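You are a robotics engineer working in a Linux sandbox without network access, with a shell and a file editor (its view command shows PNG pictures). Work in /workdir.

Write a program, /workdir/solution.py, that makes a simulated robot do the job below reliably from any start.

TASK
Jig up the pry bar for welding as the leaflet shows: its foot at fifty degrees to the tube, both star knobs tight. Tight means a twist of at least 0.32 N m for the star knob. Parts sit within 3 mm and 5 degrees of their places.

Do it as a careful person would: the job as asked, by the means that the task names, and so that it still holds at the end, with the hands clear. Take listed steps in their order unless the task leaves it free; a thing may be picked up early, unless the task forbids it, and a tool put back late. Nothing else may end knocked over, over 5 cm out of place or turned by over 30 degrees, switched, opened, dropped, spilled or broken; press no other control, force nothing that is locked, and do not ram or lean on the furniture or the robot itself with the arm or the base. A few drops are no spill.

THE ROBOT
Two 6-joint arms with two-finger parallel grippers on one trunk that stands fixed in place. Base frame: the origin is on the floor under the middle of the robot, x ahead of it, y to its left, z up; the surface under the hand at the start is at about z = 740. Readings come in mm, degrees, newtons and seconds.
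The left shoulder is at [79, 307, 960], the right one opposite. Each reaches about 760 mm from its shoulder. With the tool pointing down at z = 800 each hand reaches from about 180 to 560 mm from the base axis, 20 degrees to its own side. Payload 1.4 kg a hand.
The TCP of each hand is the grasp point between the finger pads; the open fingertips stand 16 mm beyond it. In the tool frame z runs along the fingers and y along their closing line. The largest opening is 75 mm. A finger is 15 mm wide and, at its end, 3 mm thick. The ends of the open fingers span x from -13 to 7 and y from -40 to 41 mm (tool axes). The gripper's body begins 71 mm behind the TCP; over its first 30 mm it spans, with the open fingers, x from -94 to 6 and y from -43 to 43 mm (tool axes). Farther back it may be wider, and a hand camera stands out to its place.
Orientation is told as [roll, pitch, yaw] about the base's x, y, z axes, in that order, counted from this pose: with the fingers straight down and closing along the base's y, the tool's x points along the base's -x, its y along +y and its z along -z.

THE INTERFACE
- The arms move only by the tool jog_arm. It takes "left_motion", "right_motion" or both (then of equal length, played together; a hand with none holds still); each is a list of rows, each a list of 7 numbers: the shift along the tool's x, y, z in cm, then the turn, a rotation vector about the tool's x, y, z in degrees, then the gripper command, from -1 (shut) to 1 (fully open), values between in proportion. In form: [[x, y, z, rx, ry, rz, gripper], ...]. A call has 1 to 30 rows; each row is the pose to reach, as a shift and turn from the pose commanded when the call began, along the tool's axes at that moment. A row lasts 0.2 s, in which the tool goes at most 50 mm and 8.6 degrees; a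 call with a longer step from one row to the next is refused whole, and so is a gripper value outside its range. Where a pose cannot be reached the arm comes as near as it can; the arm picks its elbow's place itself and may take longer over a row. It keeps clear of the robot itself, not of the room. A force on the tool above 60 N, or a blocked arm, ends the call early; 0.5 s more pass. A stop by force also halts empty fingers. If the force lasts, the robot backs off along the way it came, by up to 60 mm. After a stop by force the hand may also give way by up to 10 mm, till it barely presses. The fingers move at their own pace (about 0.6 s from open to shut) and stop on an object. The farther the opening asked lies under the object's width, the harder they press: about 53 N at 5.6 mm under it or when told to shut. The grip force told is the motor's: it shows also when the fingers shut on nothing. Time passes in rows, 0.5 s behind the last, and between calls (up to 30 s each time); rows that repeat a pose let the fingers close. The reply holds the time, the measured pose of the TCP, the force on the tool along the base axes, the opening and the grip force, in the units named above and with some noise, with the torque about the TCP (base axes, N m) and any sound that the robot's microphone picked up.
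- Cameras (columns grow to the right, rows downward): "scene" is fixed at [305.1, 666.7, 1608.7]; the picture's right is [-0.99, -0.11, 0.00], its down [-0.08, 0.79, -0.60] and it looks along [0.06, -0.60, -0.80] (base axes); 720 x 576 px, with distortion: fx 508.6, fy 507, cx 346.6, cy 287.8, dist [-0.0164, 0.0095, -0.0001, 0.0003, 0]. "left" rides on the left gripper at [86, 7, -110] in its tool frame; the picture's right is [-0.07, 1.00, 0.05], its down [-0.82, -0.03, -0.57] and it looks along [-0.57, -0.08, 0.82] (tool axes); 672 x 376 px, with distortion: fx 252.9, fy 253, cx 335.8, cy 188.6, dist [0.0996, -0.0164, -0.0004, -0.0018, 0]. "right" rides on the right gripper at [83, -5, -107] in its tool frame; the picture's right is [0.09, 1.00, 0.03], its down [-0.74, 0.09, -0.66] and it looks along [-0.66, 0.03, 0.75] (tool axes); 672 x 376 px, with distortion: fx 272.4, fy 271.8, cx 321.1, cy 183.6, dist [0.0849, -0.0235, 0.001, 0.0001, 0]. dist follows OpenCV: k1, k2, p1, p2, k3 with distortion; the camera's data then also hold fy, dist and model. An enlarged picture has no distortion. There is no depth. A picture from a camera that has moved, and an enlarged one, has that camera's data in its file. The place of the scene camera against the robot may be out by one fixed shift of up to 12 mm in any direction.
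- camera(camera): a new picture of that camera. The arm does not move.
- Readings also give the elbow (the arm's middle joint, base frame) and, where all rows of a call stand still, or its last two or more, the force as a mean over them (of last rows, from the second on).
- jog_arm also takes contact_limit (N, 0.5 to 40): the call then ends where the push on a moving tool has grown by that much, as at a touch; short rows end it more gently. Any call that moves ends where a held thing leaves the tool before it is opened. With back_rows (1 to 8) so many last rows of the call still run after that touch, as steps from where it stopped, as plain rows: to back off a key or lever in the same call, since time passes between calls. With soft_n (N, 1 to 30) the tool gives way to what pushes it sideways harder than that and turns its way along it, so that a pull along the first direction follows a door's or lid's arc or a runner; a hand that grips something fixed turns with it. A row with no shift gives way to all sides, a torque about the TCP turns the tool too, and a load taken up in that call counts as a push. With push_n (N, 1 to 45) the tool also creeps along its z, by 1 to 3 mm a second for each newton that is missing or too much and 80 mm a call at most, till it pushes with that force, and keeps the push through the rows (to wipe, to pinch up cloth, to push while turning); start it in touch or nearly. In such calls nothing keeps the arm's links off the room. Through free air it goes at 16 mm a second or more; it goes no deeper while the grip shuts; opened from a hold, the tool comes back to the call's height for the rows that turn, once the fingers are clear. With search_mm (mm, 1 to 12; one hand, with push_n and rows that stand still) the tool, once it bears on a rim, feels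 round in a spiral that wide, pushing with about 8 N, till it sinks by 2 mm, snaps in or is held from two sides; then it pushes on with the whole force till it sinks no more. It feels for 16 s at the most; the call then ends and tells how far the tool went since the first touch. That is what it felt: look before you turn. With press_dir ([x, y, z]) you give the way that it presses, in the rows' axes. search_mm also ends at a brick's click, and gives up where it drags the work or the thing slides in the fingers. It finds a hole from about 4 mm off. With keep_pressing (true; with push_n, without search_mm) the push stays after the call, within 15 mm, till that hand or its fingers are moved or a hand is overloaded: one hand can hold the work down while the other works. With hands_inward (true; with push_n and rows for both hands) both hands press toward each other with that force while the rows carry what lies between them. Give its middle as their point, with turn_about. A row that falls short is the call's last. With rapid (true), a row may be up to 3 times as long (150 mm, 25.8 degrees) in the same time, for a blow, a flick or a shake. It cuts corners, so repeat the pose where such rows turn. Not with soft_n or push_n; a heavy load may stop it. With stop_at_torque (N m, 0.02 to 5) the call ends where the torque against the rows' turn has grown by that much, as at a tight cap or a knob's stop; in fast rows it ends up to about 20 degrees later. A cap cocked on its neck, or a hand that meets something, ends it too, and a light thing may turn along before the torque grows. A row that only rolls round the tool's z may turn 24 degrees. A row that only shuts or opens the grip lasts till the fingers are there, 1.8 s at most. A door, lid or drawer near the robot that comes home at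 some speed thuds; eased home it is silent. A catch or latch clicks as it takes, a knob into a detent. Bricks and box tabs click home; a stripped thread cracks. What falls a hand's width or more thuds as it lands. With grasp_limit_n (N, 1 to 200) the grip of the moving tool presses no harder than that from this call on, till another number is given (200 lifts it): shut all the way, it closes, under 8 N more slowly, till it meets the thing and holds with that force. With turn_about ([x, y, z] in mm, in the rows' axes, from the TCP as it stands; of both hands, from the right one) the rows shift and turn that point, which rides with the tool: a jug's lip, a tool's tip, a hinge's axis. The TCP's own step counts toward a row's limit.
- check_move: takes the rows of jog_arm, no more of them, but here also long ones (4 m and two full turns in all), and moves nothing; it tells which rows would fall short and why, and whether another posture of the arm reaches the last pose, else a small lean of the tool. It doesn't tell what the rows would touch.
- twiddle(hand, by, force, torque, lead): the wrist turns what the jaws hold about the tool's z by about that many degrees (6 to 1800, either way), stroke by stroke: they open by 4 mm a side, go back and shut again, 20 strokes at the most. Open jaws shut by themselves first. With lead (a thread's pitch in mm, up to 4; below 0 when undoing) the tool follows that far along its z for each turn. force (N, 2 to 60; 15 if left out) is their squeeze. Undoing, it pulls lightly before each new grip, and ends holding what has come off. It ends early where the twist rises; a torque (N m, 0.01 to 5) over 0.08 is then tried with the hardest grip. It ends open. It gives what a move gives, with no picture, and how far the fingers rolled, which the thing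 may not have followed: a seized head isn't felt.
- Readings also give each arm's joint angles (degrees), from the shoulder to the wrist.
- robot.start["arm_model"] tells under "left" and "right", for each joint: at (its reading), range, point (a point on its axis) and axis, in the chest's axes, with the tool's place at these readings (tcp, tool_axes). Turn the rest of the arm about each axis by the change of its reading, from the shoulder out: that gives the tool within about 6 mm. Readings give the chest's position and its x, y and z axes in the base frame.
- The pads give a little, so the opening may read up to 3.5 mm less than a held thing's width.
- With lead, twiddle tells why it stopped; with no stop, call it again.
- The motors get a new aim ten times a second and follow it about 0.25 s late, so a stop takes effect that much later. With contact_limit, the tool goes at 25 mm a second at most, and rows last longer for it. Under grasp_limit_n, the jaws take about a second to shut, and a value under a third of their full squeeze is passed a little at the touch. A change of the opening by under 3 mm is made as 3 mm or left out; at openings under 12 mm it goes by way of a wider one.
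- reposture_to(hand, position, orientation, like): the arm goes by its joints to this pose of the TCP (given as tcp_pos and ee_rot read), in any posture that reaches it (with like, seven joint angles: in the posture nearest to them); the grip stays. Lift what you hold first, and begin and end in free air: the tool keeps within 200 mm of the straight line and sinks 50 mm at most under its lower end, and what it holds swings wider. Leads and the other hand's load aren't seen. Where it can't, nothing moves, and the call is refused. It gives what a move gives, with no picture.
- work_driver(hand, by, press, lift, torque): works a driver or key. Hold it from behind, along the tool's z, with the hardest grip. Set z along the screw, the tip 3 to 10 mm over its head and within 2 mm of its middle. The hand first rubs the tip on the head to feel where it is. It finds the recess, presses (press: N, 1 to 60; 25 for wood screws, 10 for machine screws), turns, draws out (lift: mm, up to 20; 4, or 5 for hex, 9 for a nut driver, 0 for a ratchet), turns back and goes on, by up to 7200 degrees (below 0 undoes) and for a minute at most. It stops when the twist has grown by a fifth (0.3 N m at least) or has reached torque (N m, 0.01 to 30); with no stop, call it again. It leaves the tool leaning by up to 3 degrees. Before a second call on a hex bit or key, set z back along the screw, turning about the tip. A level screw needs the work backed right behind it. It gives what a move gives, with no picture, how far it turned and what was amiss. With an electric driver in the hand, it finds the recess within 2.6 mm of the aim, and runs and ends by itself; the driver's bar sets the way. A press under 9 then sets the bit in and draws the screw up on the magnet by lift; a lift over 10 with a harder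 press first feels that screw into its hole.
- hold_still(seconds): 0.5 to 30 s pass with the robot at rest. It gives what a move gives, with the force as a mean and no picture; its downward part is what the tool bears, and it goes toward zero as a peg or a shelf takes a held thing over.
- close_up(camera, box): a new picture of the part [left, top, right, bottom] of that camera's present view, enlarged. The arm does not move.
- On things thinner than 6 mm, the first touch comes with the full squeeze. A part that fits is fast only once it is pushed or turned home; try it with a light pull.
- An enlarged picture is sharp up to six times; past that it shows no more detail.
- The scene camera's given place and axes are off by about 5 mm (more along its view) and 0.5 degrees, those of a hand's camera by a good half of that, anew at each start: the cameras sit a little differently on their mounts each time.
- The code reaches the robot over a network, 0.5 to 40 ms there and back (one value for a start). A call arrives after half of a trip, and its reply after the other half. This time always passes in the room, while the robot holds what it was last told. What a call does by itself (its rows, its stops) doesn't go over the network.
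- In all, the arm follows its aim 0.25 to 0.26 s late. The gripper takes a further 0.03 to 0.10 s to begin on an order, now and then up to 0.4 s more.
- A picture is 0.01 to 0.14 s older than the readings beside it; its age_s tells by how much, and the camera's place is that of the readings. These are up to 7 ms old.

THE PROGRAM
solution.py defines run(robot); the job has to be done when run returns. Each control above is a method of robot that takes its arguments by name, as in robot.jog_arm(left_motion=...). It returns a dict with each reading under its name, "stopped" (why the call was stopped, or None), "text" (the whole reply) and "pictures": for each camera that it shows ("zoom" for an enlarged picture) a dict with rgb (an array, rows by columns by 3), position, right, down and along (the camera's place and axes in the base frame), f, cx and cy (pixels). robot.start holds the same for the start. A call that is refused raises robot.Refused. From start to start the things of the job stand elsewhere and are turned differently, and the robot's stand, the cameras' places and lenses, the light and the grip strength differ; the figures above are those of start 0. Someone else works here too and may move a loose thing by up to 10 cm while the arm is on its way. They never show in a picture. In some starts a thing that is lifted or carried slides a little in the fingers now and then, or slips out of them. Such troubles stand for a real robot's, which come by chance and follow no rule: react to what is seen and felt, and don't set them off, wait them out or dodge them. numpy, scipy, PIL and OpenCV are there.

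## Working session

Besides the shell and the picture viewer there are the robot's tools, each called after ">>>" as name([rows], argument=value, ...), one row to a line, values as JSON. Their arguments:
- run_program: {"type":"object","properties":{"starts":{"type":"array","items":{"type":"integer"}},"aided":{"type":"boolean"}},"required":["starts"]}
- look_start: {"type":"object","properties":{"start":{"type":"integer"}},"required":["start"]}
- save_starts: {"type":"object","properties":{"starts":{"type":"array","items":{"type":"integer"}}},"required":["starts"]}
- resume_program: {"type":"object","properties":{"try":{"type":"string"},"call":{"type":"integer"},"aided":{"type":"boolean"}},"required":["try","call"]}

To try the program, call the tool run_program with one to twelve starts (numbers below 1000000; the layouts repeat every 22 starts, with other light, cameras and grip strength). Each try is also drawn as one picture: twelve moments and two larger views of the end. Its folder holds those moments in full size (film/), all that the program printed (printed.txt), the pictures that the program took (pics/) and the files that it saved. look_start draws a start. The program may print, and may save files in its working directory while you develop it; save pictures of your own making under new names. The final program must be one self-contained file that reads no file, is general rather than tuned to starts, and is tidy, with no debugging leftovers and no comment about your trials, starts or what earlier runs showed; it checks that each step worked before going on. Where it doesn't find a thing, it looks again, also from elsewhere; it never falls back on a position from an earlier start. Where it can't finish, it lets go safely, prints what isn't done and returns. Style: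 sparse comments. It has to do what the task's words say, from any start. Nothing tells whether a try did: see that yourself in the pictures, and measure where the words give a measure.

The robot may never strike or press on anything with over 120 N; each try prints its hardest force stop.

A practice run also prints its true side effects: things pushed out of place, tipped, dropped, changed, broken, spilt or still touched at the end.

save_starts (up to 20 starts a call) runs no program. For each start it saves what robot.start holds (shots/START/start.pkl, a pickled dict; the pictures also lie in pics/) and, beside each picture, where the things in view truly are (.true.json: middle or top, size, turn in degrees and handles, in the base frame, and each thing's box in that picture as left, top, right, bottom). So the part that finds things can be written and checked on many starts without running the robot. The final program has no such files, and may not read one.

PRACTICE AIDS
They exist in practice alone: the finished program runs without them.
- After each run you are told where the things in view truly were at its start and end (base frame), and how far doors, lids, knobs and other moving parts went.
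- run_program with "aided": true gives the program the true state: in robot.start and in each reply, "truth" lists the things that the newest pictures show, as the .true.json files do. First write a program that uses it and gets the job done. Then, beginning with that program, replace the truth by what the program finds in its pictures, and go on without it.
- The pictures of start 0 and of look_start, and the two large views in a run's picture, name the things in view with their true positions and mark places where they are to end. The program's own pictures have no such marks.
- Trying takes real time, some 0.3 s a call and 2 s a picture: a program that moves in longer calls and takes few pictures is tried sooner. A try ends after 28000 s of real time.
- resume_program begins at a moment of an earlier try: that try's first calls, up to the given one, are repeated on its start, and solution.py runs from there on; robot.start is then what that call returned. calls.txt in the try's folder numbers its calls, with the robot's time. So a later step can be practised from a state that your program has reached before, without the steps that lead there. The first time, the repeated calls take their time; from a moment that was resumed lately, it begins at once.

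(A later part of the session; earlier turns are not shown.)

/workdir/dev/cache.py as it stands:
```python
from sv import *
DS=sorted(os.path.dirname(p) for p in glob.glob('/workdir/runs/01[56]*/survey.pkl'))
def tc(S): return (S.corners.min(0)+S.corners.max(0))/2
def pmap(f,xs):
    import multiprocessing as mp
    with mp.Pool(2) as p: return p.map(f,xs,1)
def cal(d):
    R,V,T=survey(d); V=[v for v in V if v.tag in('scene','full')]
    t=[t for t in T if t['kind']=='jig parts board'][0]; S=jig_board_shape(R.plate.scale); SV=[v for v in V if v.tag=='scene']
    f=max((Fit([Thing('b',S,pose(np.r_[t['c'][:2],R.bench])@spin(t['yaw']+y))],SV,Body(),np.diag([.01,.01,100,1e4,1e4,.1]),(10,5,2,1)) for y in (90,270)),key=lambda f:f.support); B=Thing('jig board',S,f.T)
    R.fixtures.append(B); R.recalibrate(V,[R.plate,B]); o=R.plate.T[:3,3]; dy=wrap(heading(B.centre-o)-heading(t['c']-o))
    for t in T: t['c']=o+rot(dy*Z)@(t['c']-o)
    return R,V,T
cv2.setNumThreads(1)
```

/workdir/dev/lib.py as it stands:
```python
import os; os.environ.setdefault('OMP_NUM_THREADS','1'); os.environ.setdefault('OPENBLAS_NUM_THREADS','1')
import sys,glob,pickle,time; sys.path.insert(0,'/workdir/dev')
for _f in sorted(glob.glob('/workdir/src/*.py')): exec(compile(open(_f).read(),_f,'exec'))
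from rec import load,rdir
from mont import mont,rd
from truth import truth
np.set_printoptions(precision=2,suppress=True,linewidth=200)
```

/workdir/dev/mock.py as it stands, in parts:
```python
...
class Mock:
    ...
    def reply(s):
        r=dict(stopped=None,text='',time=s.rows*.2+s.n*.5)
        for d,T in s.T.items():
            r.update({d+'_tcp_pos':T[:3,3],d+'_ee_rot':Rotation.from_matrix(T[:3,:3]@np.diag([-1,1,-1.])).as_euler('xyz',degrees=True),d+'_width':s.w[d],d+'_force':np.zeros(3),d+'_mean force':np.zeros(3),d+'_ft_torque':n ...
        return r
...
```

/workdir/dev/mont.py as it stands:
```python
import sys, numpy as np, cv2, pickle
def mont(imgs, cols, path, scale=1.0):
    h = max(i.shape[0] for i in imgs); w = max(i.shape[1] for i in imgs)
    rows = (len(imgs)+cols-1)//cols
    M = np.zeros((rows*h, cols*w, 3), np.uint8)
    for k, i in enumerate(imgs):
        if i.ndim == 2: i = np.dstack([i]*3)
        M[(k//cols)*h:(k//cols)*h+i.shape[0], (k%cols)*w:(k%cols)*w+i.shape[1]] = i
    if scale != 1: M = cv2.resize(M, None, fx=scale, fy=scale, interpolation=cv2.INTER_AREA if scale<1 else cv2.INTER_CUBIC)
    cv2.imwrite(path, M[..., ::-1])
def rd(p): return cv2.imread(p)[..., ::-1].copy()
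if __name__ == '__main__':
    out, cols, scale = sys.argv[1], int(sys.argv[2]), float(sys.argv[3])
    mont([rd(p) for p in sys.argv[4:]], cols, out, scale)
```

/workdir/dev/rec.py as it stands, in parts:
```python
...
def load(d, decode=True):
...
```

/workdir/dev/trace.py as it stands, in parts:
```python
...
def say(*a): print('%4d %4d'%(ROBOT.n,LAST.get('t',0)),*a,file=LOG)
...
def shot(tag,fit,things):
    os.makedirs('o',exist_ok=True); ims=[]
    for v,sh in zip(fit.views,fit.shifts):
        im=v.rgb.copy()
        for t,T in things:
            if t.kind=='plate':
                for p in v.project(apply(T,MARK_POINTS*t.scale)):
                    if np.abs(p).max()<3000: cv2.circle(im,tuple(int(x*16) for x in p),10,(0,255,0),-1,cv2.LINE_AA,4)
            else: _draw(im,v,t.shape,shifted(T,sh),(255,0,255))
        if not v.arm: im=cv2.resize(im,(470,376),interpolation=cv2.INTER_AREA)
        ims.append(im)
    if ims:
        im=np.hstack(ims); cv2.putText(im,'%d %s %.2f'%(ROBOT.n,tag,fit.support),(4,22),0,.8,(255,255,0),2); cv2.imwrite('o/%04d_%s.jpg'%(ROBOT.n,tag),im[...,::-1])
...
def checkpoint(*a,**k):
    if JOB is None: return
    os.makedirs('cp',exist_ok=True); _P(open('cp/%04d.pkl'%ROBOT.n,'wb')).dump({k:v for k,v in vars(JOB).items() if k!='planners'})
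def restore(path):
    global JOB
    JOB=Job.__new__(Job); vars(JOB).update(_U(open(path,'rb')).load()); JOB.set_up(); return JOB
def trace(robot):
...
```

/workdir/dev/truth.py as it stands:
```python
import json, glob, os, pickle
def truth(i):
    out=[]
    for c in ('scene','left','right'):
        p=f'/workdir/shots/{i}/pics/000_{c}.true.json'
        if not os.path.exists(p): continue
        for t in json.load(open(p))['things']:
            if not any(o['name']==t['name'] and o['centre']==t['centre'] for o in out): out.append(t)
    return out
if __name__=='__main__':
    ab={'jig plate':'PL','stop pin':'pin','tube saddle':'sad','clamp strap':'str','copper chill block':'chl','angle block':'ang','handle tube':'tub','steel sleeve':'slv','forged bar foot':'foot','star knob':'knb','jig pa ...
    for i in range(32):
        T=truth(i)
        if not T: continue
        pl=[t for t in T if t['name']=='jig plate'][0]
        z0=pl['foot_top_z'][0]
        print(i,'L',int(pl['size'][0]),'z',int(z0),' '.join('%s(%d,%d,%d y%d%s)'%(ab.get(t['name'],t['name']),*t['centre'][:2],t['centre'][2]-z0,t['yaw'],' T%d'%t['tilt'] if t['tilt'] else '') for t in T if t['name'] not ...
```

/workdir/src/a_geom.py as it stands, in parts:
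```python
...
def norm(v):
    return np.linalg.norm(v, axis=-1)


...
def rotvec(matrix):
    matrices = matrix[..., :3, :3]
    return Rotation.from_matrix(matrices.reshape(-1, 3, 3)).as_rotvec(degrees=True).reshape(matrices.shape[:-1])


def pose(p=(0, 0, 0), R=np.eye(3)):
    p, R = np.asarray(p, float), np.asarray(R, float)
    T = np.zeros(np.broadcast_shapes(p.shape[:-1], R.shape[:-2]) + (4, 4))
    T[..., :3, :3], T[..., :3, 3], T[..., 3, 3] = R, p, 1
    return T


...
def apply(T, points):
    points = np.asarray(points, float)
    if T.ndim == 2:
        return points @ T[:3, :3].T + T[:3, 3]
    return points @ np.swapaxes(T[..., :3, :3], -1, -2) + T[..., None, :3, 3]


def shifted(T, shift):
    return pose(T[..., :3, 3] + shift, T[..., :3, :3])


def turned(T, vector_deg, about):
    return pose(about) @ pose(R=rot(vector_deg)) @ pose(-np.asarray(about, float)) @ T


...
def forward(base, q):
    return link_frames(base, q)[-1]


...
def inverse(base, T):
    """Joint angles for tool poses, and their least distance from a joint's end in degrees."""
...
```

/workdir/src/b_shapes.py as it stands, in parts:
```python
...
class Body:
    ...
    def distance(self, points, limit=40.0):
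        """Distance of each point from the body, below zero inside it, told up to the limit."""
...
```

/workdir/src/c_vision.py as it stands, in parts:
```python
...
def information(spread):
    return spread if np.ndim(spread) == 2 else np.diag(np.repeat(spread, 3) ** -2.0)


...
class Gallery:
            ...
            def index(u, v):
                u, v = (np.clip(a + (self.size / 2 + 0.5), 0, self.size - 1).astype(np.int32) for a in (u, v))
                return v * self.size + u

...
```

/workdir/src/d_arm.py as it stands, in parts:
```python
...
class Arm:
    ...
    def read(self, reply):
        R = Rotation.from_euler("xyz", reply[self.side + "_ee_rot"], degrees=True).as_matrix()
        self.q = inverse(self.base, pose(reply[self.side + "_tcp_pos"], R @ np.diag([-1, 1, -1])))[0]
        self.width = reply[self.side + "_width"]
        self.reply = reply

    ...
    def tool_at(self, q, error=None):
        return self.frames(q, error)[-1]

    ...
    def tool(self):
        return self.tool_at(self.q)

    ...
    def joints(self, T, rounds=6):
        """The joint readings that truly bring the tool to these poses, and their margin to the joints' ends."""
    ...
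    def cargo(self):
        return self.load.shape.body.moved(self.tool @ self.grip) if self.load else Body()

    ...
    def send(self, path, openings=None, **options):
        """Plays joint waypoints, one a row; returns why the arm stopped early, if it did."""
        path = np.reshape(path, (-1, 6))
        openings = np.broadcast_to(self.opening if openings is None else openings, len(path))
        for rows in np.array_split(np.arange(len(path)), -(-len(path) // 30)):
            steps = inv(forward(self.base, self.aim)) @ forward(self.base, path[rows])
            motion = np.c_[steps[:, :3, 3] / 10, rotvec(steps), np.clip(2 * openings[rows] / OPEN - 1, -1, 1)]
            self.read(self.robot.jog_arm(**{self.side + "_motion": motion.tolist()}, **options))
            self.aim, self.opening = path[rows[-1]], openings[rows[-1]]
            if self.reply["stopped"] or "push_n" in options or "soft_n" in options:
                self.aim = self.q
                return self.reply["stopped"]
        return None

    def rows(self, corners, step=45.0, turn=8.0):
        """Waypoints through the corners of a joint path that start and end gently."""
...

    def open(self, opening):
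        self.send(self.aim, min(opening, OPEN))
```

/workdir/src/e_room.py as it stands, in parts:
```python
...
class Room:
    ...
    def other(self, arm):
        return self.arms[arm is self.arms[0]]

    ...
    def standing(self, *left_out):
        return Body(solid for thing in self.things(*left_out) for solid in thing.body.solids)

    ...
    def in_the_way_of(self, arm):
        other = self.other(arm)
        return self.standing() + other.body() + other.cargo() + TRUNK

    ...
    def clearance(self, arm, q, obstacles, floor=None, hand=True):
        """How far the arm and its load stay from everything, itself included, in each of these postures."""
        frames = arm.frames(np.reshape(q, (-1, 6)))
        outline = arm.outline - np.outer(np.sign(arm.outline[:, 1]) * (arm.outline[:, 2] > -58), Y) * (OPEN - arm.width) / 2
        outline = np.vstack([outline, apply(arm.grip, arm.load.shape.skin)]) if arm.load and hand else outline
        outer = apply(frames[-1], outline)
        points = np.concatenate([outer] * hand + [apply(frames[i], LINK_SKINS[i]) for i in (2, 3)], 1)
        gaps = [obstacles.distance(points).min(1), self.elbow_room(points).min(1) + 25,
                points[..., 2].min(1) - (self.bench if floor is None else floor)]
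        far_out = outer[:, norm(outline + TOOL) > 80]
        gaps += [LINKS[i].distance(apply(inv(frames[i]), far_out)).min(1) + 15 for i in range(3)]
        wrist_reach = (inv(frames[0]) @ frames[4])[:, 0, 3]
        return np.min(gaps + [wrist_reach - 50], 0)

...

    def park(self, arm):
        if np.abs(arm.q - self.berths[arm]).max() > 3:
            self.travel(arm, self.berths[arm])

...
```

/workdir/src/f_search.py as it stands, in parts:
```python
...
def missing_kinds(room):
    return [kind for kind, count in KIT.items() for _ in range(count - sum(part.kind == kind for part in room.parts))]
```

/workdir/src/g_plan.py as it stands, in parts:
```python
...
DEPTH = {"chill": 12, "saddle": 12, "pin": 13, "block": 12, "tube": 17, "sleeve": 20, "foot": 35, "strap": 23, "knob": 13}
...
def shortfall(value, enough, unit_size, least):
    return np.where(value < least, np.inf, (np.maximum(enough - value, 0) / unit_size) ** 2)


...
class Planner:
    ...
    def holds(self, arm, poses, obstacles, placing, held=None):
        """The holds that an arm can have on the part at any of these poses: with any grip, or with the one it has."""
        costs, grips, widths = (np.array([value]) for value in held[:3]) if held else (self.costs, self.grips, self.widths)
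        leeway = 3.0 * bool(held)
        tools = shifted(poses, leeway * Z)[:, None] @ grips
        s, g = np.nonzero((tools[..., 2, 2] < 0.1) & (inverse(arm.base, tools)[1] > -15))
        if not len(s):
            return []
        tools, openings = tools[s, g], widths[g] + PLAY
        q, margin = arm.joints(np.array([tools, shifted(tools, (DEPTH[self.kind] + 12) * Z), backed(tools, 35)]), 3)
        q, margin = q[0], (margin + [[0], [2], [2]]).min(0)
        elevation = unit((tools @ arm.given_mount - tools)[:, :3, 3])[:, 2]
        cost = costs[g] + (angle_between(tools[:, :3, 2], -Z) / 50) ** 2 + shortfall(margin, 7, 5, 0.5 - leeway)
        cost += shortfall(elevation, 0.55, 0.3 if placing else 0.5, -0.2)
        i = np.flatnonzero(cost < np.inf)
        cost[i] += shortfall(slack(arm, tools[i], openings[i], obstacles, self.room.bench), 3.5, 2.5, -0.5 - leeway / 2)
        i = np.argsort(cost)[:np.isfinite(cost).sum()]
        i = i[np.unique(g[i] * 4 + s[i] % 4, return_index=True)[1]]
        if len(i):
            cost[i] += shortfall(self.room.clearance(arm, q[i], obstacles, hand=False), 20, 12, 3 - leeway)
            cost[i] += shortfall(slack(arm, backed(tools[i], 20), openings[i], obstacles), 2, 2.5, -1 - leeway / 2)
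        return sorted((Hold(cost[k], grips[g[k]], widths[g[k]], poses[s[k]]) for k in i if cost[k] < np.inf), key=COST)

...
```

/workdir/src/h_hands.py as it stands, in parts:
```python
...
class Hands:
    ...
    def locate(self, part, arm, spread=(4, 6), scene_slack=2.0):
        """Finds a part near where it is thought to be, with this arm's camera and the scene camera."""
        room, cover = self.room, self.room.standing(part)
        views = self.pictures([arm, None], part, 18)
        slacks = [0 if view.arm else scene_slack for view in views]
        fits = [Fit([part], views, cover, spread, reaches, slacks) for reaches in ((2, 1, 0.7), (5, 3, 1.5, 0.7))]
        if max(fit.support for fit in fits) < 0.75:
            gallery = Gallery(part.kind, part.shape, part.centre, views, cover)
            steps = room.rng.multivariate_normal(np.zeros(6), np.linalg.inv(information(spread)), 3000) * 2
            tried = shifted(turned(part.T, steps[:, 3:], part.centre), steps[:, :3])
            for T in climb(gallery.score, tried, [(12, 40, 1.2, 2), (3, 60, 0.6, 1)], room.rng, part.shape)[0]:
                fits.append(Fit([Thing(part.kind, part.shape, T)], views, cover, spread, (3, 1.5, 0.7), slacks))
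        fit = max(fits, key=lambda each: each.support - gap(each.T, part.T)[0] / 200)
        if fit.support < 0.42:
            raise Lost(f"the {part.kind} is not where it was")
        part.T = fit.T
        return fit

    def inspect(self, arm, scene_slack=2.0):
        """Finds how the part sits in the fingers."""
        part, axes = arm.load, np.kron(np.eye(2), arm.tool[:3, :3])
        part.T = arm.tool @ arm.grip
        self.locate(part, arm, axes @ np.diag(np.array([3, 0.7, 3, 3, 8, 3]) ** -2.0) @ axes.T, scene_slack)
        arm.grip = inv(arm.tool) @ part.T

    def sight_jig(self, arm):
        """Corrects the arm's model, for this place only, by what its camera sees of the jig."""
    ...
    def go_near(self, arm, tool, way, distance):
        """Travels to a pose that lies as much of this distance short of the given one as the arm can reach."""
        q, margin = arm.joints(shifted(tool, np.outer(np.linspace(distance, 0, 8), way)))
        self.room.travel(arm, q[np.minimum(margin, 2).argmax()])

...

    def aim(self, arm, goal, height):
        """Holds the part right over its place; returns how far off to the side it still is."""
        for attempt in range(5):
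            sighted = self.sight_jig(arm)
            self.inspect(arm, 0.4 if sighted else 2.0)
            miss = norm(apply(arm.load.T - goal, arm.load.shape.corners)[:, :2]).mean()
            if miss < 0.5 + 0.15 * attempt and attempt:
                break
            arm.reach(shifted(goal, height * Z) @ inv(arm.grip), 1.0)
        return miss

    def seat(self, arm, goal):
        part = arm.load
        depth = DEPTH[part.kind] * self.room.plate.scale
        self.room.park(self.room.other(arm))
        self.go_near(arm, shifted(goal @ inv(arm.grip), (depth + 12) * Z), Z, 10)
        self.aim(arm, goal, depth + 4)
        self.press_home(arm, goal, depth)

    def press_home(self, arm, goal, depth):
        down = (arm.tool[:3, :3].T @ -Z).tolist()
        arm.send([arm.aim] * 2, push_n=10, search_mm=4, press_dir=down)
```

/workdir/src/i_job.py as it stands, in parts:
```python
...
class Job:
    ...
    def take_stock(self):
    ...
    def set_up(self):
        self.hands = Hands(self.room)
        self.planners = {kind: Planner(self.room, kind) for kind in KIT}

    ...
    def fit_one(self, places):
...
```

>>> run_program(starts=[56,65,47], aided=true)

```text
start 56: the program crashed; ended at 179 s after 96 calls; force stops 0; side effects: none; picture: runs/020_start56/film.png
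truly, at the start (base frame, mm): jig plate middle [403.0, 225.0, 780.0], turned -89.0 degrees; stop pin middle [286.0, -116.0, 761.0], turned 56.0 degrees; stop pin middle [342.0, -221.0, 761.0], turned 180.0 degrees; stop pin middle [594.0, -162.0, 761.0], turned 97.0 degrees; tube saddle middle [288.0, -236.0, 759.0], turned 179.0 degrees; clamp strap middle [270.0, 537.0, 775.0], turned 97.0 degrees; tube saddle middle [307.0, 477.0, 765.0], turned 5.0 degrees; clamp strap middle [263.0, 600.0, 775.0], turned 97.0 degrees; copper chill block middle [229.0, 468.0, 758.0], turned 140.0 degrees; angle block middle [378.0, 600.0, 764.0], turned 97.0 degrees; handle tube middle [512.0, -114.0, 774.0], turned 94.0 degrees; steel sleeve middle [396.0, -197.0, 768.0], turned 28.0 degrees; forged bar foot middle [394.0, -66.0, 773.0], turned 9.0 degrees; star knob middle [445.0, -199.0, 762.0], turned 76.0 degrees; star knob middle [448.0, -255.0, 762.0], turned 159.0 degrees; bar parts board middle [460.0, -134.0, 752.0], turned -173.0 degrees
truly, at the end (base frame, mm): jig plate middle [403.0, 225.0, 780.0], turned -89.0 degrees; stop pin middle [286.0, -116.0, 761.0], turned 56.0 degrees; stop pin middle [342.0, -221.0, 761.0], turned 180.0 degrees; stop pin middle [594.0, -162.0, 761.0], turned 97.0 degrees; tube saddle middle [288.0, -236.0, 759.0], turned 179.0 degrees; clamp strap middle [270.0, 537.0, 775.0], turned 97.0 degrees; tube saddle middle [307.0, 477.0, 765.0], turned 5.0 degrees; clamp strap middle [263.0, 600.0, 775.0], turned 97.0 degrees; copper chill block middle [229.0, 468.0, 758.0], turned 140.0 degrees; angle block middle [378.0, 600.0, 764.0], turned 97.0 degrees; handle tube middle [512.0, -114.0, 774.0], turned 94.0 degrees; forged bar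 foot middle [394.0, -66.0, 773.0], turned 9.0 degrees; star knob middle [445.0, -199.0, 762.0], turned 76.0 degrees; star knob middle [448.0, -255.0, 762.0], turned 159.0 degrees; jig parts board middle [343.0, 545.0, 765.0], turned 97.0 degrees; leaflet middle [686.0, 324.0, 878.0], turned -94.0 degrees
Traceback (most recent call last):
  File "solution.py", line 6, in run
    try: job.fit_one(todo)
         ~~~~~~~~~~~^^^^^^
  File "<string>", line 10, in g
  File "/workdir/src/i_job.py", line 69, in fit_one
    hands.pick(arm, part, hold)
    ~~~~~~~~~~^^^^^^^^^^^^^^^^^
  File "<string>", line 10, in g
  File "/workdir/src/h_hands.py", line 88, in pick
    self.grasp(arm, part, inv(part.T) @ hold.pose @ hold.grip, hold.width, self.room.standing(part))
    ~~~~~~~~~~^^^^^^^^^^^^^^^^^^^^^^^^^^^^^^^^^^^^^^^^^^^^^^^^^^^^^^^^^^^^^^^^^^^^^^^^^^^^^^^^^^^^^^
  File "<string>", line 10, in g
  File "/workdir/src/h_hands.py", line 73, in grasp
    self.locate(part, arm)
    ~~~~~~~~~~~^^^^^^^^^^^
  File "<string>", line 11, in g
  File "<string>", line 62, in loc_a
  File "<string>", line 31, in shot
ValueError: all the input array dimensions except for the concatenation axis must match exactly, but along dimension 0, the array at index 0 has size 378 and the array at index 1 has size 376

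start 65: the program crashed; ended at 191 s after 99 calls; force stops 0; side effects: none; picture: runs/020_start65/film.png
truly, at the start (base frame, mm): jig plate middle [393.0, 225.0, 773.0], turned -82.0 degrees; stop pin middle [466.0, 18.0, 742.0], turned 7.0 degrees; stop pin middle [281.0, -177.0, 754.0], turned 151.0 degrees; stop pin middle [403.0, -4.0, 754.0], turned 11.0 degrees; tube saddle middle [405.0, -57.0, 758.0], turned 102.0 degrees; clamp strap middle [531.0, -94.0, 768.0], turned -78.0 degrees; tube saddle middle [490.0, -39.0, 758.0], turned 102.0 degrees; clamp strap middle [556.0, -185.0, 747.0], turned -34.0 degrees; copper chill block middle [565.0, -23.0, 752.0], turned 58.0 degrees; angle block middle [431.0, -166.0, 757.0], turned -78.0 degrees; handle tube middle [357.0, 638.0, 766.0], turned -1.0 degrees; steel sleeve middle [312.0, 557.0, 761.0], turned -147.0 degrees; forged bar foot middle [240.0, 506.0, 766.0], turned 155.0 degrees; star knob middle [398.0, 510.0, 755.0], turned -126.0 degrees; star knob middle [441.0, 579.0, 755.0], turned -86.0 degrees; bar parts board middle [357.0, 582.0, 745.0], turned -91.0 degrees
truly, at the end (base frame, mm): jig plate middle [393.0, 225.0, 773.0], turned -82.0 degrees; stop pin middle [466.0, 18.0, 742.0], turned 7.0 degrees; stop pin middle [281.0, -177.0, 754.0], turned 151.0 degrees; stop pin middle [403.0, -4.0, 754.0], turned 11.0 degrees; tube saddle middle [405.0, -57.0, 758.0], turned 102.0 degrees; clamp strap middle [531.0, -94.0, 768.0], turned -78.0 degrees; tube saddle middle [490.0, -39.0, 758.0], turned 102.0 degrees; clamp strap middle [556.0, -185.0, 747.0], turned -34.0 degrees; angle block middle [431.0, -166.0, 757.0], turned -78.0 degrees; handle tube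 middle [357.0, 638.0, 766.0], turned -1.0 degrees; steel sleeve middle [312.0, 557.0, 761.0], turned -147.0 degrees; forged bar foot middle [240.0, 506.0, 766.0], turned 155.0 degrees; star knob middle [398.0, 510.0, 755.0], turned -126.0 degrees; star knob middle [441.0, 579.0, 755.0], turned -86.0 degrees; jig parts board middle [461.0, -109.0, 758.0], turned -78.0 degrees; stamping jig base middle [791.0, -142.0, 764.0], turned -102.0 degrees
Traceback (most recent call last):
  File "solution.py", line 6, in run
    try: job.fit_one(todo)
         ~~~~~~~~~~~^^^^^^
  File "<string>", line 10, in g
  File "/workdir/src/i_job.py", line 69, in fit_one
    hands.pick(arm, part, hold)
    ~~~~~~~~~~^^^^^^^^^^^^^^^^^
  File "<string>", line 10, in g
  File "/workdir/src/h_hands.py", line 88, in pick
    self.grasp(arm, part, inv(part.T) @ hold.pose @ hold.grip, hold.width, self.room.standing(part))
    ~~~~~~~~~~^^^^^^^^^^^^^^^^^^^^^^^^^^^^^^^^^^^^^^^^^^^^^^^^^^^^^^^^^^^^^^^^^^^^^^^^^^^^^^^^^^^^^^
  File "<string>", line 10, in g
  File "/workdir/src/h_hands.py", line 73, in grasp
    self.locate(part, arm)
    ~~~~~~~~~~~^^^^^^^^^^^
  File "<string>", line 11, in g
  File "<string>", line 62, in loc_a
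  File "<string>", line 31, in shot
ValueError: all the input array dimensions except for the concatenation axis must match exactly, but along dimension 0, the array at index 0 has size 378 and the array at index 1 has size 376

start 47: the program crashed; ended at 195 s after 97 calls; force stops 0; side effects: none; picture: runs/020_start47/film.png
truly, at the start (base frame, mm): jig plate middle [433.0, 184.0, 779.0], turned -98.0 degrees; stop pin middle [313.0, -40.0, 761.0], turned -128.0 degrees; stop pin middle [247.0, -51.0, 761.0], turned -47.0 degrees; stop pin middle [237.0, -242.0, 761.0], turned -161.0 degrees; tube saddle middle [360.0, -105.0, 764.0], turned 101.0 degrees; clamp strap middle [485.0, -145.0, 775.0], turned -79.0 degrees; tube saddle middle [445.0, -89.0, 764.0], turned 101.0 degrees; clamp strap middle [497.0, -207.0, 775.0], turned -79.0 degrees; copper chill block middle [521.0, -75.0, 758.0], turned -111.0 degrees; angle block middle [383.0, -215.0, 763.0], turned -79.0 degrees; handle tube middle [457.0, 596.0, 771.0], turned -3.0 degrees; steel sleeve middle [435.0, 510.0, 766.0], turned -42.0 degrees; forged bar foot middle [338.0, 477.0, 771.0], turned 19.0 degrees; star knob middle [516.0, 515.0, 760.0], turned -177.0 degrees; star knob middle [585.0, 489.0, 760.0], turned 119.0 degrees; jig parts board middle [414.0, -159.0, 764.0], turned -79.0 degrees
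truly, at the end (base frame, mm): jig plate middle [433.0, 184.0, 779.0], turned -98.0 degrees; stop pin middle [313.0, -40.0, 761.0], turned -128.0 degrees; stop pin middle [247.0, -51.0, 761.0], turned -47.0 degrees; stop pin middle [237.0, -242.0, 761.0], turned -161.0 degrees; tube saddle middle [360.0, -105.0, 764.0], turned 101.0 degrees; clamp strap middle [485.0, -145.0, 775.0], turned -79.0 degrees; tube saddle middle [445.0, -89.0, 764.0], turned 101.0 degrees; clamp strap middle [497.0, -207.0, 775.0], turned -79.0 degrees; copper chill block middle [521.0, -75.0, 758.0], turned -111.0 degrees; angle block middle [383.0, -215.0, 763.0], turned -79.0 degrees; handle tube middle [457.0, 596.0, 771.0], turned -3.0 degrees; steel sleeve middle [435.0, 510.0, 766.0], turned -42.0 degrees; forged bar foot middle [338.0, 477.0, 771.0], turned 19.0 degrees; star knob middle [516.0, 515.0, 760.0], turned -177.0 degrees; star knob middle [585.0, 489.0, 760.0], turned 119.0 degrees; jig parts board middle [414.0, -159.0, 764.0], turned -79.0 degrees
Traceback (most recent call last):
  File "solution.py", line 6, in run
    try: job.fit_one(todo)
         ~~~~~~~~~~~^^^^^^
  File "<string>", line 10, in g
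  File "/workdir/src/i_job.py", line 69, in fit_one
    hands.pick(arm, part, hold)
    ~~~~~~~~~~^^^^^^^^^^^^^^^^^
  File "<string>", line 10, in g
  File "/workdir/src/h_hands.py", line 88, in pick
    self.grasp(arm, part, inv(part.T) @ hold.pose @ hold.grip, hold.width, self.room.standing(part))
    ~~~~~~~~~~^^^^^^^^^^^^^^^^^^^^^^^^^^^^^^^^^^^^^^^^^^^^^^^^^^^^^^^^^^^^^^^^^^^^^^^^^^^^^^^^^^^^^^
  File "<string>", line 10, in g
  File "/workdir/src/h_hands.py", line 73, in grasp
    self.locate(part, arm)
    ~~~~~~~~~~~^^^^^^^^^^^
  File "<string>", line 11, in g
  File "<string>", line 62, in loc_a
  File "<string>", line 31, in shot
ValueError: all the input array dimensions except for the concatenation axis must match exactly, but along dimension 0, the array at index 0 has size 378 and the array at index 1 has size 376
```

```bash
cd /workdir && wc -l runs/020*/log.txt; head -60 runs/020_start56/log.txt | cut -c1-220
```

```text
  3 runs/020_start47/log.txt
  3 runs/020_start56/log.txt
  3 runs/020_start65/log.txt
  9 total
  92  153 stock []
  92  153  pick saddle left cost 0.8 lean 14
  96  178     see saddle l 0.76 [0.8 0.7] d [-0.4  0.6 -0.7] [ 0.3 -0.   0.1] sc 1.0
```

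```bash
cd /workdir && sed -i 's/        if not v.arm: im=cv2.resize(im,(470,376),interpolation=cv2.INTER_AREA)/        im=cv2.resize(im,(672 if v.arm else 470,376),interpolation=cv2.INTER_AREA)/' dev/trace.py && cat >> dev/trace.py <<'E'
def dev_run(robot,body):
    """Starts afresh, or from the checkpoint named in /workdir/resume.txt when the robot's clock is past zero."""
    import traceback,resource
    r=trace(robot)
    try:
        if robot.start['time']>1: job=restore('/workdir/runs/'+open('/workdir/resume.txt').read().strip())
        else: job=Job(r); job.take_stock(); job.set_up(); say('stock',missing_kinds(job.room))
        body(job)
    except Exception: say('CRASH',traceback.format_exc(-2))
    say('END cpu %d mem %d'%(time.process_time(),resource.getrusage(0).ru_maxrss//1000),len(JOB.filled))
E
cat > solution.py <<'E'
exec(open('/workdir/dev/lib.py').read()); exec(open('/workdir/dev/trace.py').read())
def body(job):
    bad=0
    for step in STEPS[:-1]:
        while (todo:=[p for p in step if p not in job.filled]):
            try: job.fit_one(todo)
            except Trouble:
                bad+=1
                if bad>3 or any(a.load for a in job.room.arms): return
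    checkpoint()
def run(robot): dev_run(robot,body)
E
echo 020_start56/cp/0092.pkl > resume.txt; sed -n '90,94p' runs/020_start56/calls.txt | cut -c1-120
```

```text
90 150.8 s jog_arm
91 150.9 s close_up
92 153.6 s jog_arm
93 177.8 s jog_arm
94 178.7 s jog_arm
```

>>> resume_program(try="020_start56", call=92, aided=true)

```text
start 56: the program ran to its end; ended at 224 s after 67 calls; force stops 0; side effects: none; picture: runs/021_start56/film.png
truly, at the start (base frame, mm): jig plate middle [403.0, 225.0, 780.0], turned -89.0 degrees; stop pin middle [286.0, -116.0, 761.0], turned 56.0 degrees; stop pin middle [342.0, -221.0, 761.0], turned 180.0 degrees; stop pin middle [594.0, -162.0, 761.0], turned 97.0 degrees; tube saddle middle [288.0, -236.0, 759.0], turned 179.0 degrees; clamp strap middle [270.0, 537.0, 775.0], turned 97.0 degrees; tube saddle middle [307.0, 477.0, 765.0], turned 5.0 degrees; clamp strap middle [263.0, 600.0, 775.0], turned 97.0 degrees; copper chill block middle [229.0, 468.0, 758.0], turned 140.0 degrees; angle block middle [378.0, 600.0, 764.0], turned 97.0 degrees; handle tube middle [512.0, -114.0, 774.0], turned 94.0 degrees; steel sleeve middle [396.0, -197.0, 768.0], turned 28.0 degrees; forged bar foot middle [394.0, -66.0, 773.0], turned 9.0 degrees; star knob middle [445.0, -199.0, 762.0], turned 76.0 degrees; star knob middle [448.0, -255.0, 762.0], turned 159.0 degrees; bar parts board middle [460.0, -134.0, 752.0], turned -173.0 degrees
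truly, at the end (base frame, mm): jig plate middle [403.0, 225.0, 780.0], turned -89.0 degrees; stop pin middle [286.0, -116.0, 761.0], turned 56.0 degrees; stop pin middle [342.0, -221.0, 761.0], turned 180.0 degrees; stop pin middle [594.0, -162.0, 761.0], turned 97.0 degrees; tube saddle middle [288.0, -236.0, 759.0], turned 179.0 degrees; clamp strap middle [271.0, 537.0, 775.0], turned 97.0 degrees; tube saddle middle [355.0, 346.0, 773.0], turned 92.0 degrees; clamp strap middle [263.0, 600.0, 775.0], turned 97.0 degrees; copper chill block middle [230.0, 468.0, 758.0], turned 140.0 degrees; angle block middle [378.0, 600.0, 764.0], turned 97.0 degrees; handle tube middle [512.0, -114.0, 774.0], turned 94.0 degrees; steel sleeve middle [396.0, -197.0, 768.0], turned 28.0 degrees; forged bar foot middle [394.0, -66.0, 773.0], turned 9.0 degrees; star knob middle [445.0, -199.0, 762.0], turned 76.0 degrees; star knob middle [448.0, -255.0, 762.0], turned 159.0 degrees; bar parts board middle [460.0, -134.0, 752.0], turned -173.0 degrees
```

```bash
cd /workdir && wc -l runs/021*/log.txt; head -70 runs/021*/log.txt | cut -c1-220
```

```text
36 runs/021_start56/log.txt
   0    0  pick saddle left cost 0.8 lean 14
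   4  161     see saddle l 0.77 [0.8 0.7] d [-0.4  0.5 -0.6] [ 0.3 -0.   0.1] sc 0.9
   7  162     see saddle l 0.68 [0.8 0.6] d [-1.1 -1.2  3. ] [-0.2 -4.5 -0.3] sc 1.6
  13  167   grasped 26.8 of 27.4 [-0.5 -0.1 -0.1]
  16  168     see saddle l 0.69 [0.7 0.7] d [ 1.7 -0.5 -2.5] [-0.4  4.3 -0.1] sc 1.3
  16  168  seat saddle left lean 10
  18  173     jig l 0.88 692 [-0.3 -1.3  0.5] [-0.   0.2  0. ]
  20  173     see saddle l 0.77 [0.8 0.8] d [ 0.2 -0.3 -0.2] [0.3 0.5 0.1] sc 0.2
  25  177     jig l 0.87 606 [0.5 1.2 0.4] [ 0.  -0.1 -0. ]
  27  177     see saddle l 0.72 [0.7 0.7] d [ 0.1 -0.   0.1] [-0.  0. -0.] sc 0.1
  33  181     jig l 0.87 596 [-0.5  1.2 -0.7] [-0.1  0.1  0.2]
  35  181     see saddle l 0.75 [0.7 0.8] d [0.1 0.  0.1] [ 0.  -0.  -0.1] sc 0.3
  39  183     jig l 0.87 595 [ 0.5 -0.7  0.3] [ 0.1 -0.1 -0.1]
  41  183     see saddle l 0.74 [0.7 0.7] d [ 0. -0. -0.] [-0.  -0.   0.1] sc 0.1
  41  183   aimed 0.7 [ 0.6  0.4 14.9] [-0.1 -0.1 -0. ]
  42  201    > l the left tool went since the first touch: [0.1, -0.7, 0.5]
  42  201   pressed None [-0.6 -0.1 -1.3] [-0.9, 0.4, 7.7]
  45  204     jig l 0.83 638 [ 0.1 -0.9  0.1] [-0.2 -0.  -0.2]
  47  204     see saddle l 0.79 [0.8 0.8] d [ 0.1  0.3 -0.7] [ 0.6 -0.9  0.2] sc 0.1
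  47  204 MISFIT saddle 0.8 mm 0.9 deg [ 0.4  0.4 -0.5]
  47  204  pick saddle left cost 1.4 lean 14
  52  213     see saddle l 0.70 [0.7 0.7] d [ 1.4 -0.7 -0.8] [-0.3  0.1 -0. ] sc 2.3
  53  214    > l left hand out of reach, approached as far as the arm can: row 2 (row 2: the arm would meet the robot's body; short by 14.0 mm and 0.0 degrees)
  54  215    > l left hand out of reach, approached as far as the arm can: row 1 (row 1: the arm would meet the robot's body; short by 17.0 mm and 1.0 degrees)
  59  217     see saddle l 0.69 [0.7 0.7] d [ 0.3 -0.4 -0.1] [ 0.1  0.1 -0. ] sc 2.5
  60  219    > l left hand out of reach, approached as far as the arm can: row 4 (row 4: the arm would meet the robot's body; short by 5.0 mm and 0.0 degrees)
  61  219    > l left hand out of reach, approached as far as the arm can: row 1 (row 1: the arm would meet the robot's body; short by 17.0 mm and 1.0 degrees)
  67  224 CRASH Traceback (most recent call last):
           ~~~~~~~~~~~~^^
Refused: row 1 steps farther than a row can; nothing moved

  67  224 END cpu 5 mem 219 1
```

```bash
cd /workdir/dev && ls ../runs/021_start56/o | tr '\n' ' '; python mont.py /tmp/a.png 2 0.62 ../runs/021_start56/o/{0004,0007,0016,0041,0039,0059}*; cat > t11.py <<'E'
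from cache import *
L=load('/workdir/runs/021_start56',False); st=L[0][2]; side='left'; base=np.array((60,300,960.))
P=lambda r: pose(r[side+'_tcp_pos'],Rotation.from_euler('xyz',r[side+'_ee_rot'],degrees=True).as_matrix()@np.diag([-1,1,-1]))
for i in (50,53,54,55,60,61):
    r=L[i][2]; T=P(r); print(T[:3,3],r['left_ee_rot'],inverse(base,T)[0],apply(T,[(86,7,-110),(-44,0,-166),(-94,0,-60)]).ravel())
print(L[53][2].keys())
E
python t11.py
```

```text
0004_saddle.jpg 0007_saddle.jpg 0016_saddle.jpg 0018_jig.jpg 0020_saddle.jpg 0025_jig.jpg 0027_saddle.jpg 0033_jig.jpg 0035_saddle.jpg 0039_jig.jpg 0041_saddle.jpg 0045_jig.jpg 0047_saddle.jpg 0052_saddle.jpg 0059_saddle.jpg [ 261.1 -231.   849.5] [7.3, 14.9, -177.5] [-77.34  66.03  37.    66.91 -13.22 102.28] [ 315.57 -221.58  977.91  175.4  -213.63  997.3   154.73 -228.01  882.84]
[ 261.7 -230.9  840.3] [7.1, 14.9, -177.5] [-77.29  66.49  38.17  65.47 -13.25 102.29] [ 316.18 -221.87  968.74  176.01 -214.1   988.17  155.33 -228.12  873.67]
[ 261.7 -230.9  840.3] [7.1, 14.9, -177.5] [-77.29  66.49  38.17  65.47 -13.25 102.29] [ 316.18 -221.87  968.74  176.01 -214.1   988.17  155.33 -228.12  873.67]
[ 261.7 -230.9  840.3] [7.1, 14.9, -177.5] [-77.29  66.49  38.17  65.47 -13.25 102.29] [ 316.18 -221.87  968.74  176.01 -214.1   988.17  155.33 -228.12  873.67]
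[ 255.7 -238.7  841.8] [8.7, 15.3, -177.4] [-78.12  66.45  38.25  63.95 -13.48 101.79] [ 309.18 -226.54  970.39  168.91 -217.51  988.46  149.08 -234.46  874.2 ]
[ 255.8 -239.3  842.4] [8.8, 15.3, -177.4] [-78.12  66.55  37.93  64.06 -13.46 101.82] [ 309.28 -226.95  970.98  169.01 -217.82  989.02  149.18 -234.95  874.79]
dict_keys(['stopped', 'text', 'time', 'left_tcp_pos', 'left_ee_rot', 'left_force', 'left_ft_torque', 'left_width', 'left_gripper_force', 'left_joint angles', 'left_elbow', 'left hand out of reach, approached as far as the arm can', 'right_tcp_pos', 'right_ee_rot', 'right_force', 'right_ft_torque', 'right_width', 'right_gripper_force', 'right_joint angles', 'right_elbow', "left joints allow a turn about the tool's z of", 'chest position', 'chest axes', 'truth', 'pictures'])
```

View /tmp/a.png

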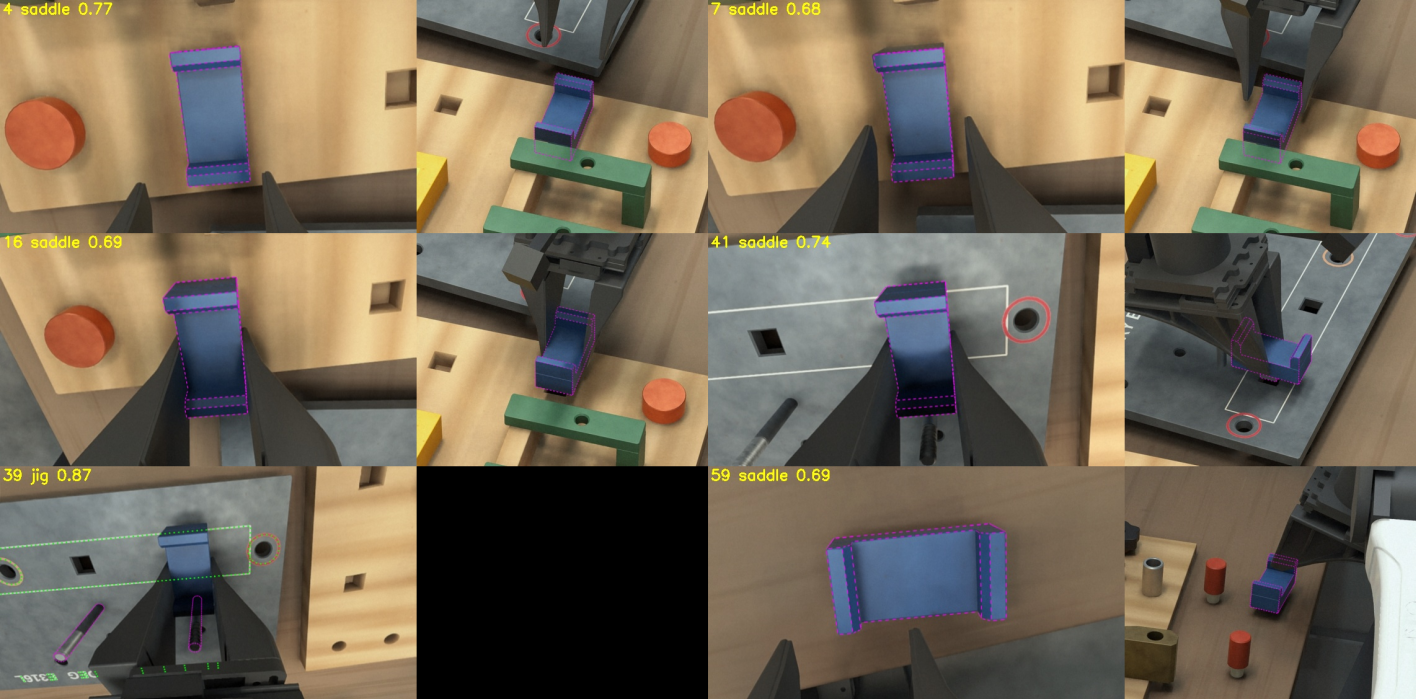

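```bash
cd /workdir && python - <<'E'
p='src/d_arm.py'; s=open(p).read()
s=s.replace('''            if self.reply["stopped"] or "push_n" in options or "soft_n" in options:
                self.aim = self.q
                return self.reply["stopped"]
''','''            stopped = self.reply["stopped"] or "out of reach" * ("out of reach" in self.reply["text"])
            if stopped or "push_n" in options:
                self.aim = self.q
                return stopped
''')
s=s.replace('''    def open(self, opening):''','''    def shift(self, shift, turn=0 * X, about=0 * X, **options):
        """Changes the arm's aim by a small step, wherever the tool has got to."""
        aim = self.tool_at(self.aim)
        q, _ = self.joints(np.array([aim, shifted(turned(aim, turn, about), shift)]))
        return self.send(self.rows([self.aim + q[1] - q[0]], 8), **options)

    def open(self, opening):''')
open(p,'w').write(s)
p='src/e_room.py'; s=open(p).read()
s=s.replace("""        far_out = outer[""","""        gaps += [2 * TRUNK.distance(apply(forward(arm.base, np.reshape(q, (-1, 6))), outline)).min(1) - 8]
        far_out = outer[""")
s=s.replace("self.standing() + other.body() + other.cargo() + TRUNK","self.standing() + other.body() + other.cargo() + TRUNK")
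open(p,'w').write(s)
p='src/g_plan.py'; s=open(p).read()
s=s.replace("        q, margin = q[0], (margin + [[0], [2], [2]]).min(0)\n","        margin = (margin + [[0], [2], [2]]).min(0)\n")
s=s.replace("""            cost[i] += shortfall(self.room.clearance(arm, q[i], obstacles, hand=False), 20, 12, 3 - leeway)
""","""            gaps = self.room.clearance(arm, q[:, i], obstacles + self.room.parked(self.room.other(arm)), hand=False)
            cost[i] += shortfall(gaps.reshape(3, -1).min(0), 30, 14, 3 - leeway)
""")
open(p,'w').write(s)
p='src/e_room.py'; s=open(p).read()
s=s.replace("    def park(self, arm):","    def parked(self, arm):\n        return arm.body(self.berths[arm])\n\n    def park(self, arm):")
open(p,'w').write(s)
p='src/h_hands.py'; s=open(p).read()
a=s.index("    def aim(")
s=s[:a]+'''    def aim(self, arm, goal, height):
        """Holds the part right over its place; returns how far off to the side it still is."""
        part = arm.load
        for attempt in range(7):
            sighted = self.sight_jig(arm)
            if attempt < 2:
                self.inspect(arm, 0.4 if sighted else 2.0)
            part.T = arm.tool @ arm.grip
            shift, turn = apply(goal, part.shape.centre) + height * Z - part.centre, rotvec(goal @ inv(part.T))
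            miss = norm(apply(part.T - goal, part.shape.corners)[:, :2]).mean()
            if attempt == 6 or (miss < 0.5 + 0.1 * attempt and abs(shift[2]) < 3):
                return miss
            arm.shift(shift * (0.8 if attempt > 1 else 1), turn * (attempt < 3), part.centre)

    def seat(self, arm, goal):
        part = arm.load
        depth = DEPTH[part.kind] * self.room.plate.scale
        self.room.park(self.room.other(arm))
        self.go_near(arm, shifted(goal @ inv(arm.grip), (depth + 12) * Z), Z, 10)
        self.aim(arm, goal, depth + 4)
        self.press_home(arm, goal, depth)

    def press_home(self, arm, goal, depth):
        def height():
            return apply(arm.tool @ arm.grip - goal, arm.load.shape.centre)[2]

        trail, searches = [], 0
        while height() > 1 and searches < 3:
            lag = (arm.tool - arm.tool_at(arm.aim))[2, 3]
            if lag > 3.5 or height() - lag < -2:
                if height() < 2:
                    break
                searches += 1
                arm.shift(lag * Z)
                arm.send([arm.aim] * 2, push_n=10, search_mm=4, press_dir=(arm.tool[:3, :3].T @ -Z).tolist())
            else:
                arm.shift(-min(7, height() - lag + 2.5) * Z)
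            trail.append("%.1f/%.1f/%.0f" % (height(), (arm.tool - arm.tool_at(arm.aim))[2, 3], arm.reply[arm.side + "_force"][2]))
        return " ".join(trail)
'''
s=s.replace("""        fit = max(fits, key=lambda each: each.support - gap(each.T, part.T)[0] / 200)
""","""        steps = np.array([np.r_[apply(fit.T, part.shape.centre) - part.centre, rotvec(fit.T @ inv(part.T))] for fit in fits])
        surprise = np.log1p((steps @ information(spread) * steps).sum(1))
        fit = fits[np.argmax([fit.support for fit in fits] - 0.04 * surprise)]
""")
s=s.replace("""            self.locate(part, arm)
            shift""","""            self.locate(part, arm, (4, 3) if distance else (1.5, 1))
            shift""")
open(p,'w').write(s)
p='dev/trace.py'; s=open(p).read()
s=s.replace("    say('END","    say('END")
open(p,'w').write(s)
E
cat > dev/lg.sh <<'E'
#!/bin/bash
# brief log: hides good looks
for f in /workdir/runs/$1*/log.txt; do echo "== $f"; awk '!(($3=="see" && $6>0.58) || ($3=="jig" && $5>0.65))' $f | cut -c1-${W:-170} | sed 's/  */ /g' | grep -E "${2:-.}"; done
E
chmod +x dev/lg.sh
```

```text
(no output)
```

>>> resume_program(try="020_start56", call=92, aided=true)

```text
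start 56: the program ran to its end; ended at 483 s after 371 calls; force stops 0; side effects: the hand isn't clear of jig block; picture: runs/022_start56/film.png
truly, at the start (base frame, mm): jig plate middle [403.0, 225.0, 780.0], turned -89.0 degrees; stop pin middle [286.0, -116.0, 761.0], turned 56.0 degrees; stop pin middle [342.0, -221.0, 761.0], turned 180.0 degrees; stop pin middle [594.0, -162.0, 761.0], turned 97.0 degrees; tube saddle middle [288.0, -236.0, 759.0], turned 179.0 degrees; clamp strap middle [270.0, 537.0, 775.0], turned 97.0 degrees; tube saddle middle [307.0, 477.0, 765.0], turned 5.0 degrees; clamp strap middle [263.0, 600.0, 775.0], turned 97.0 degrees; copper chill block middle [229.0, 468.0, 758.0], turned 140.0 degrees; angle block middle [378.0, 600.0, 764.0], turned 97.0 degrees; handle tube middle [512.0, -114.0, 774.0], turned 94.0 degrees; steel sleeve middle [396.0, -197.0, 768.0], turned 28.0 degrees; forged bar foot middle [394.0, -66.0, 773.0], turned 9.0 degrees; star knob middle [445.0, -199.0, 762.0], turned 76.0 degrees; star knob middle [448.0, -255.0, 762.0], turned 159.0 degrees; bar parts board middle [460.0, -134.0, 752.0], turned -173.0 degrees
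truly, at the end (base frame, mm): jig plate middle [403.0, 225.0, 780.0], turned -89.0 degrees; stop pin middle [354.0, 403.0, 774.0], turned 110.0 degrees; stop pin middle [318.0, 138.0, 774.0], turned -153.0 degrees; stop pin middle [372.0, 74.0, 774.0], turned 131.0 degrees; tube saddle middle [356.0, 259.0, 773.0], turned -89.0 degrees; clamp strap middle [270.0, 537.0, 775.0], turned 97.0 degrees; tube saddle middle [355.0, 346.0, 773.0], turned 91.0 degrees; clamp strap middle [263.0, 600.0, 775.0], turned 97.0 degrees; copper chill block middle [357.0, 195.0, 766.0], turned 72.0 degrees; angle block middle [413.0, 109.0, 772.0], turned -89.0 degrees; handle tube middle [512.0, -114.0, 774.0], turned 94.0 degrees; steel sleeve middle [396.0, -197.0, 768.0], turned 28.0 degrees; forged bar foot middle [394.0, -66.0, 773.0], turned 9.0 degrees; star knob middle [445.0, -199.0, 762.0], turned 76.0 degrees; star knob middle [448.0, -255.0, 762.0], turned 159.0 degrees; bar parts board middle [460.0, -134.0, 752.0], turned -173.0 degrees
```

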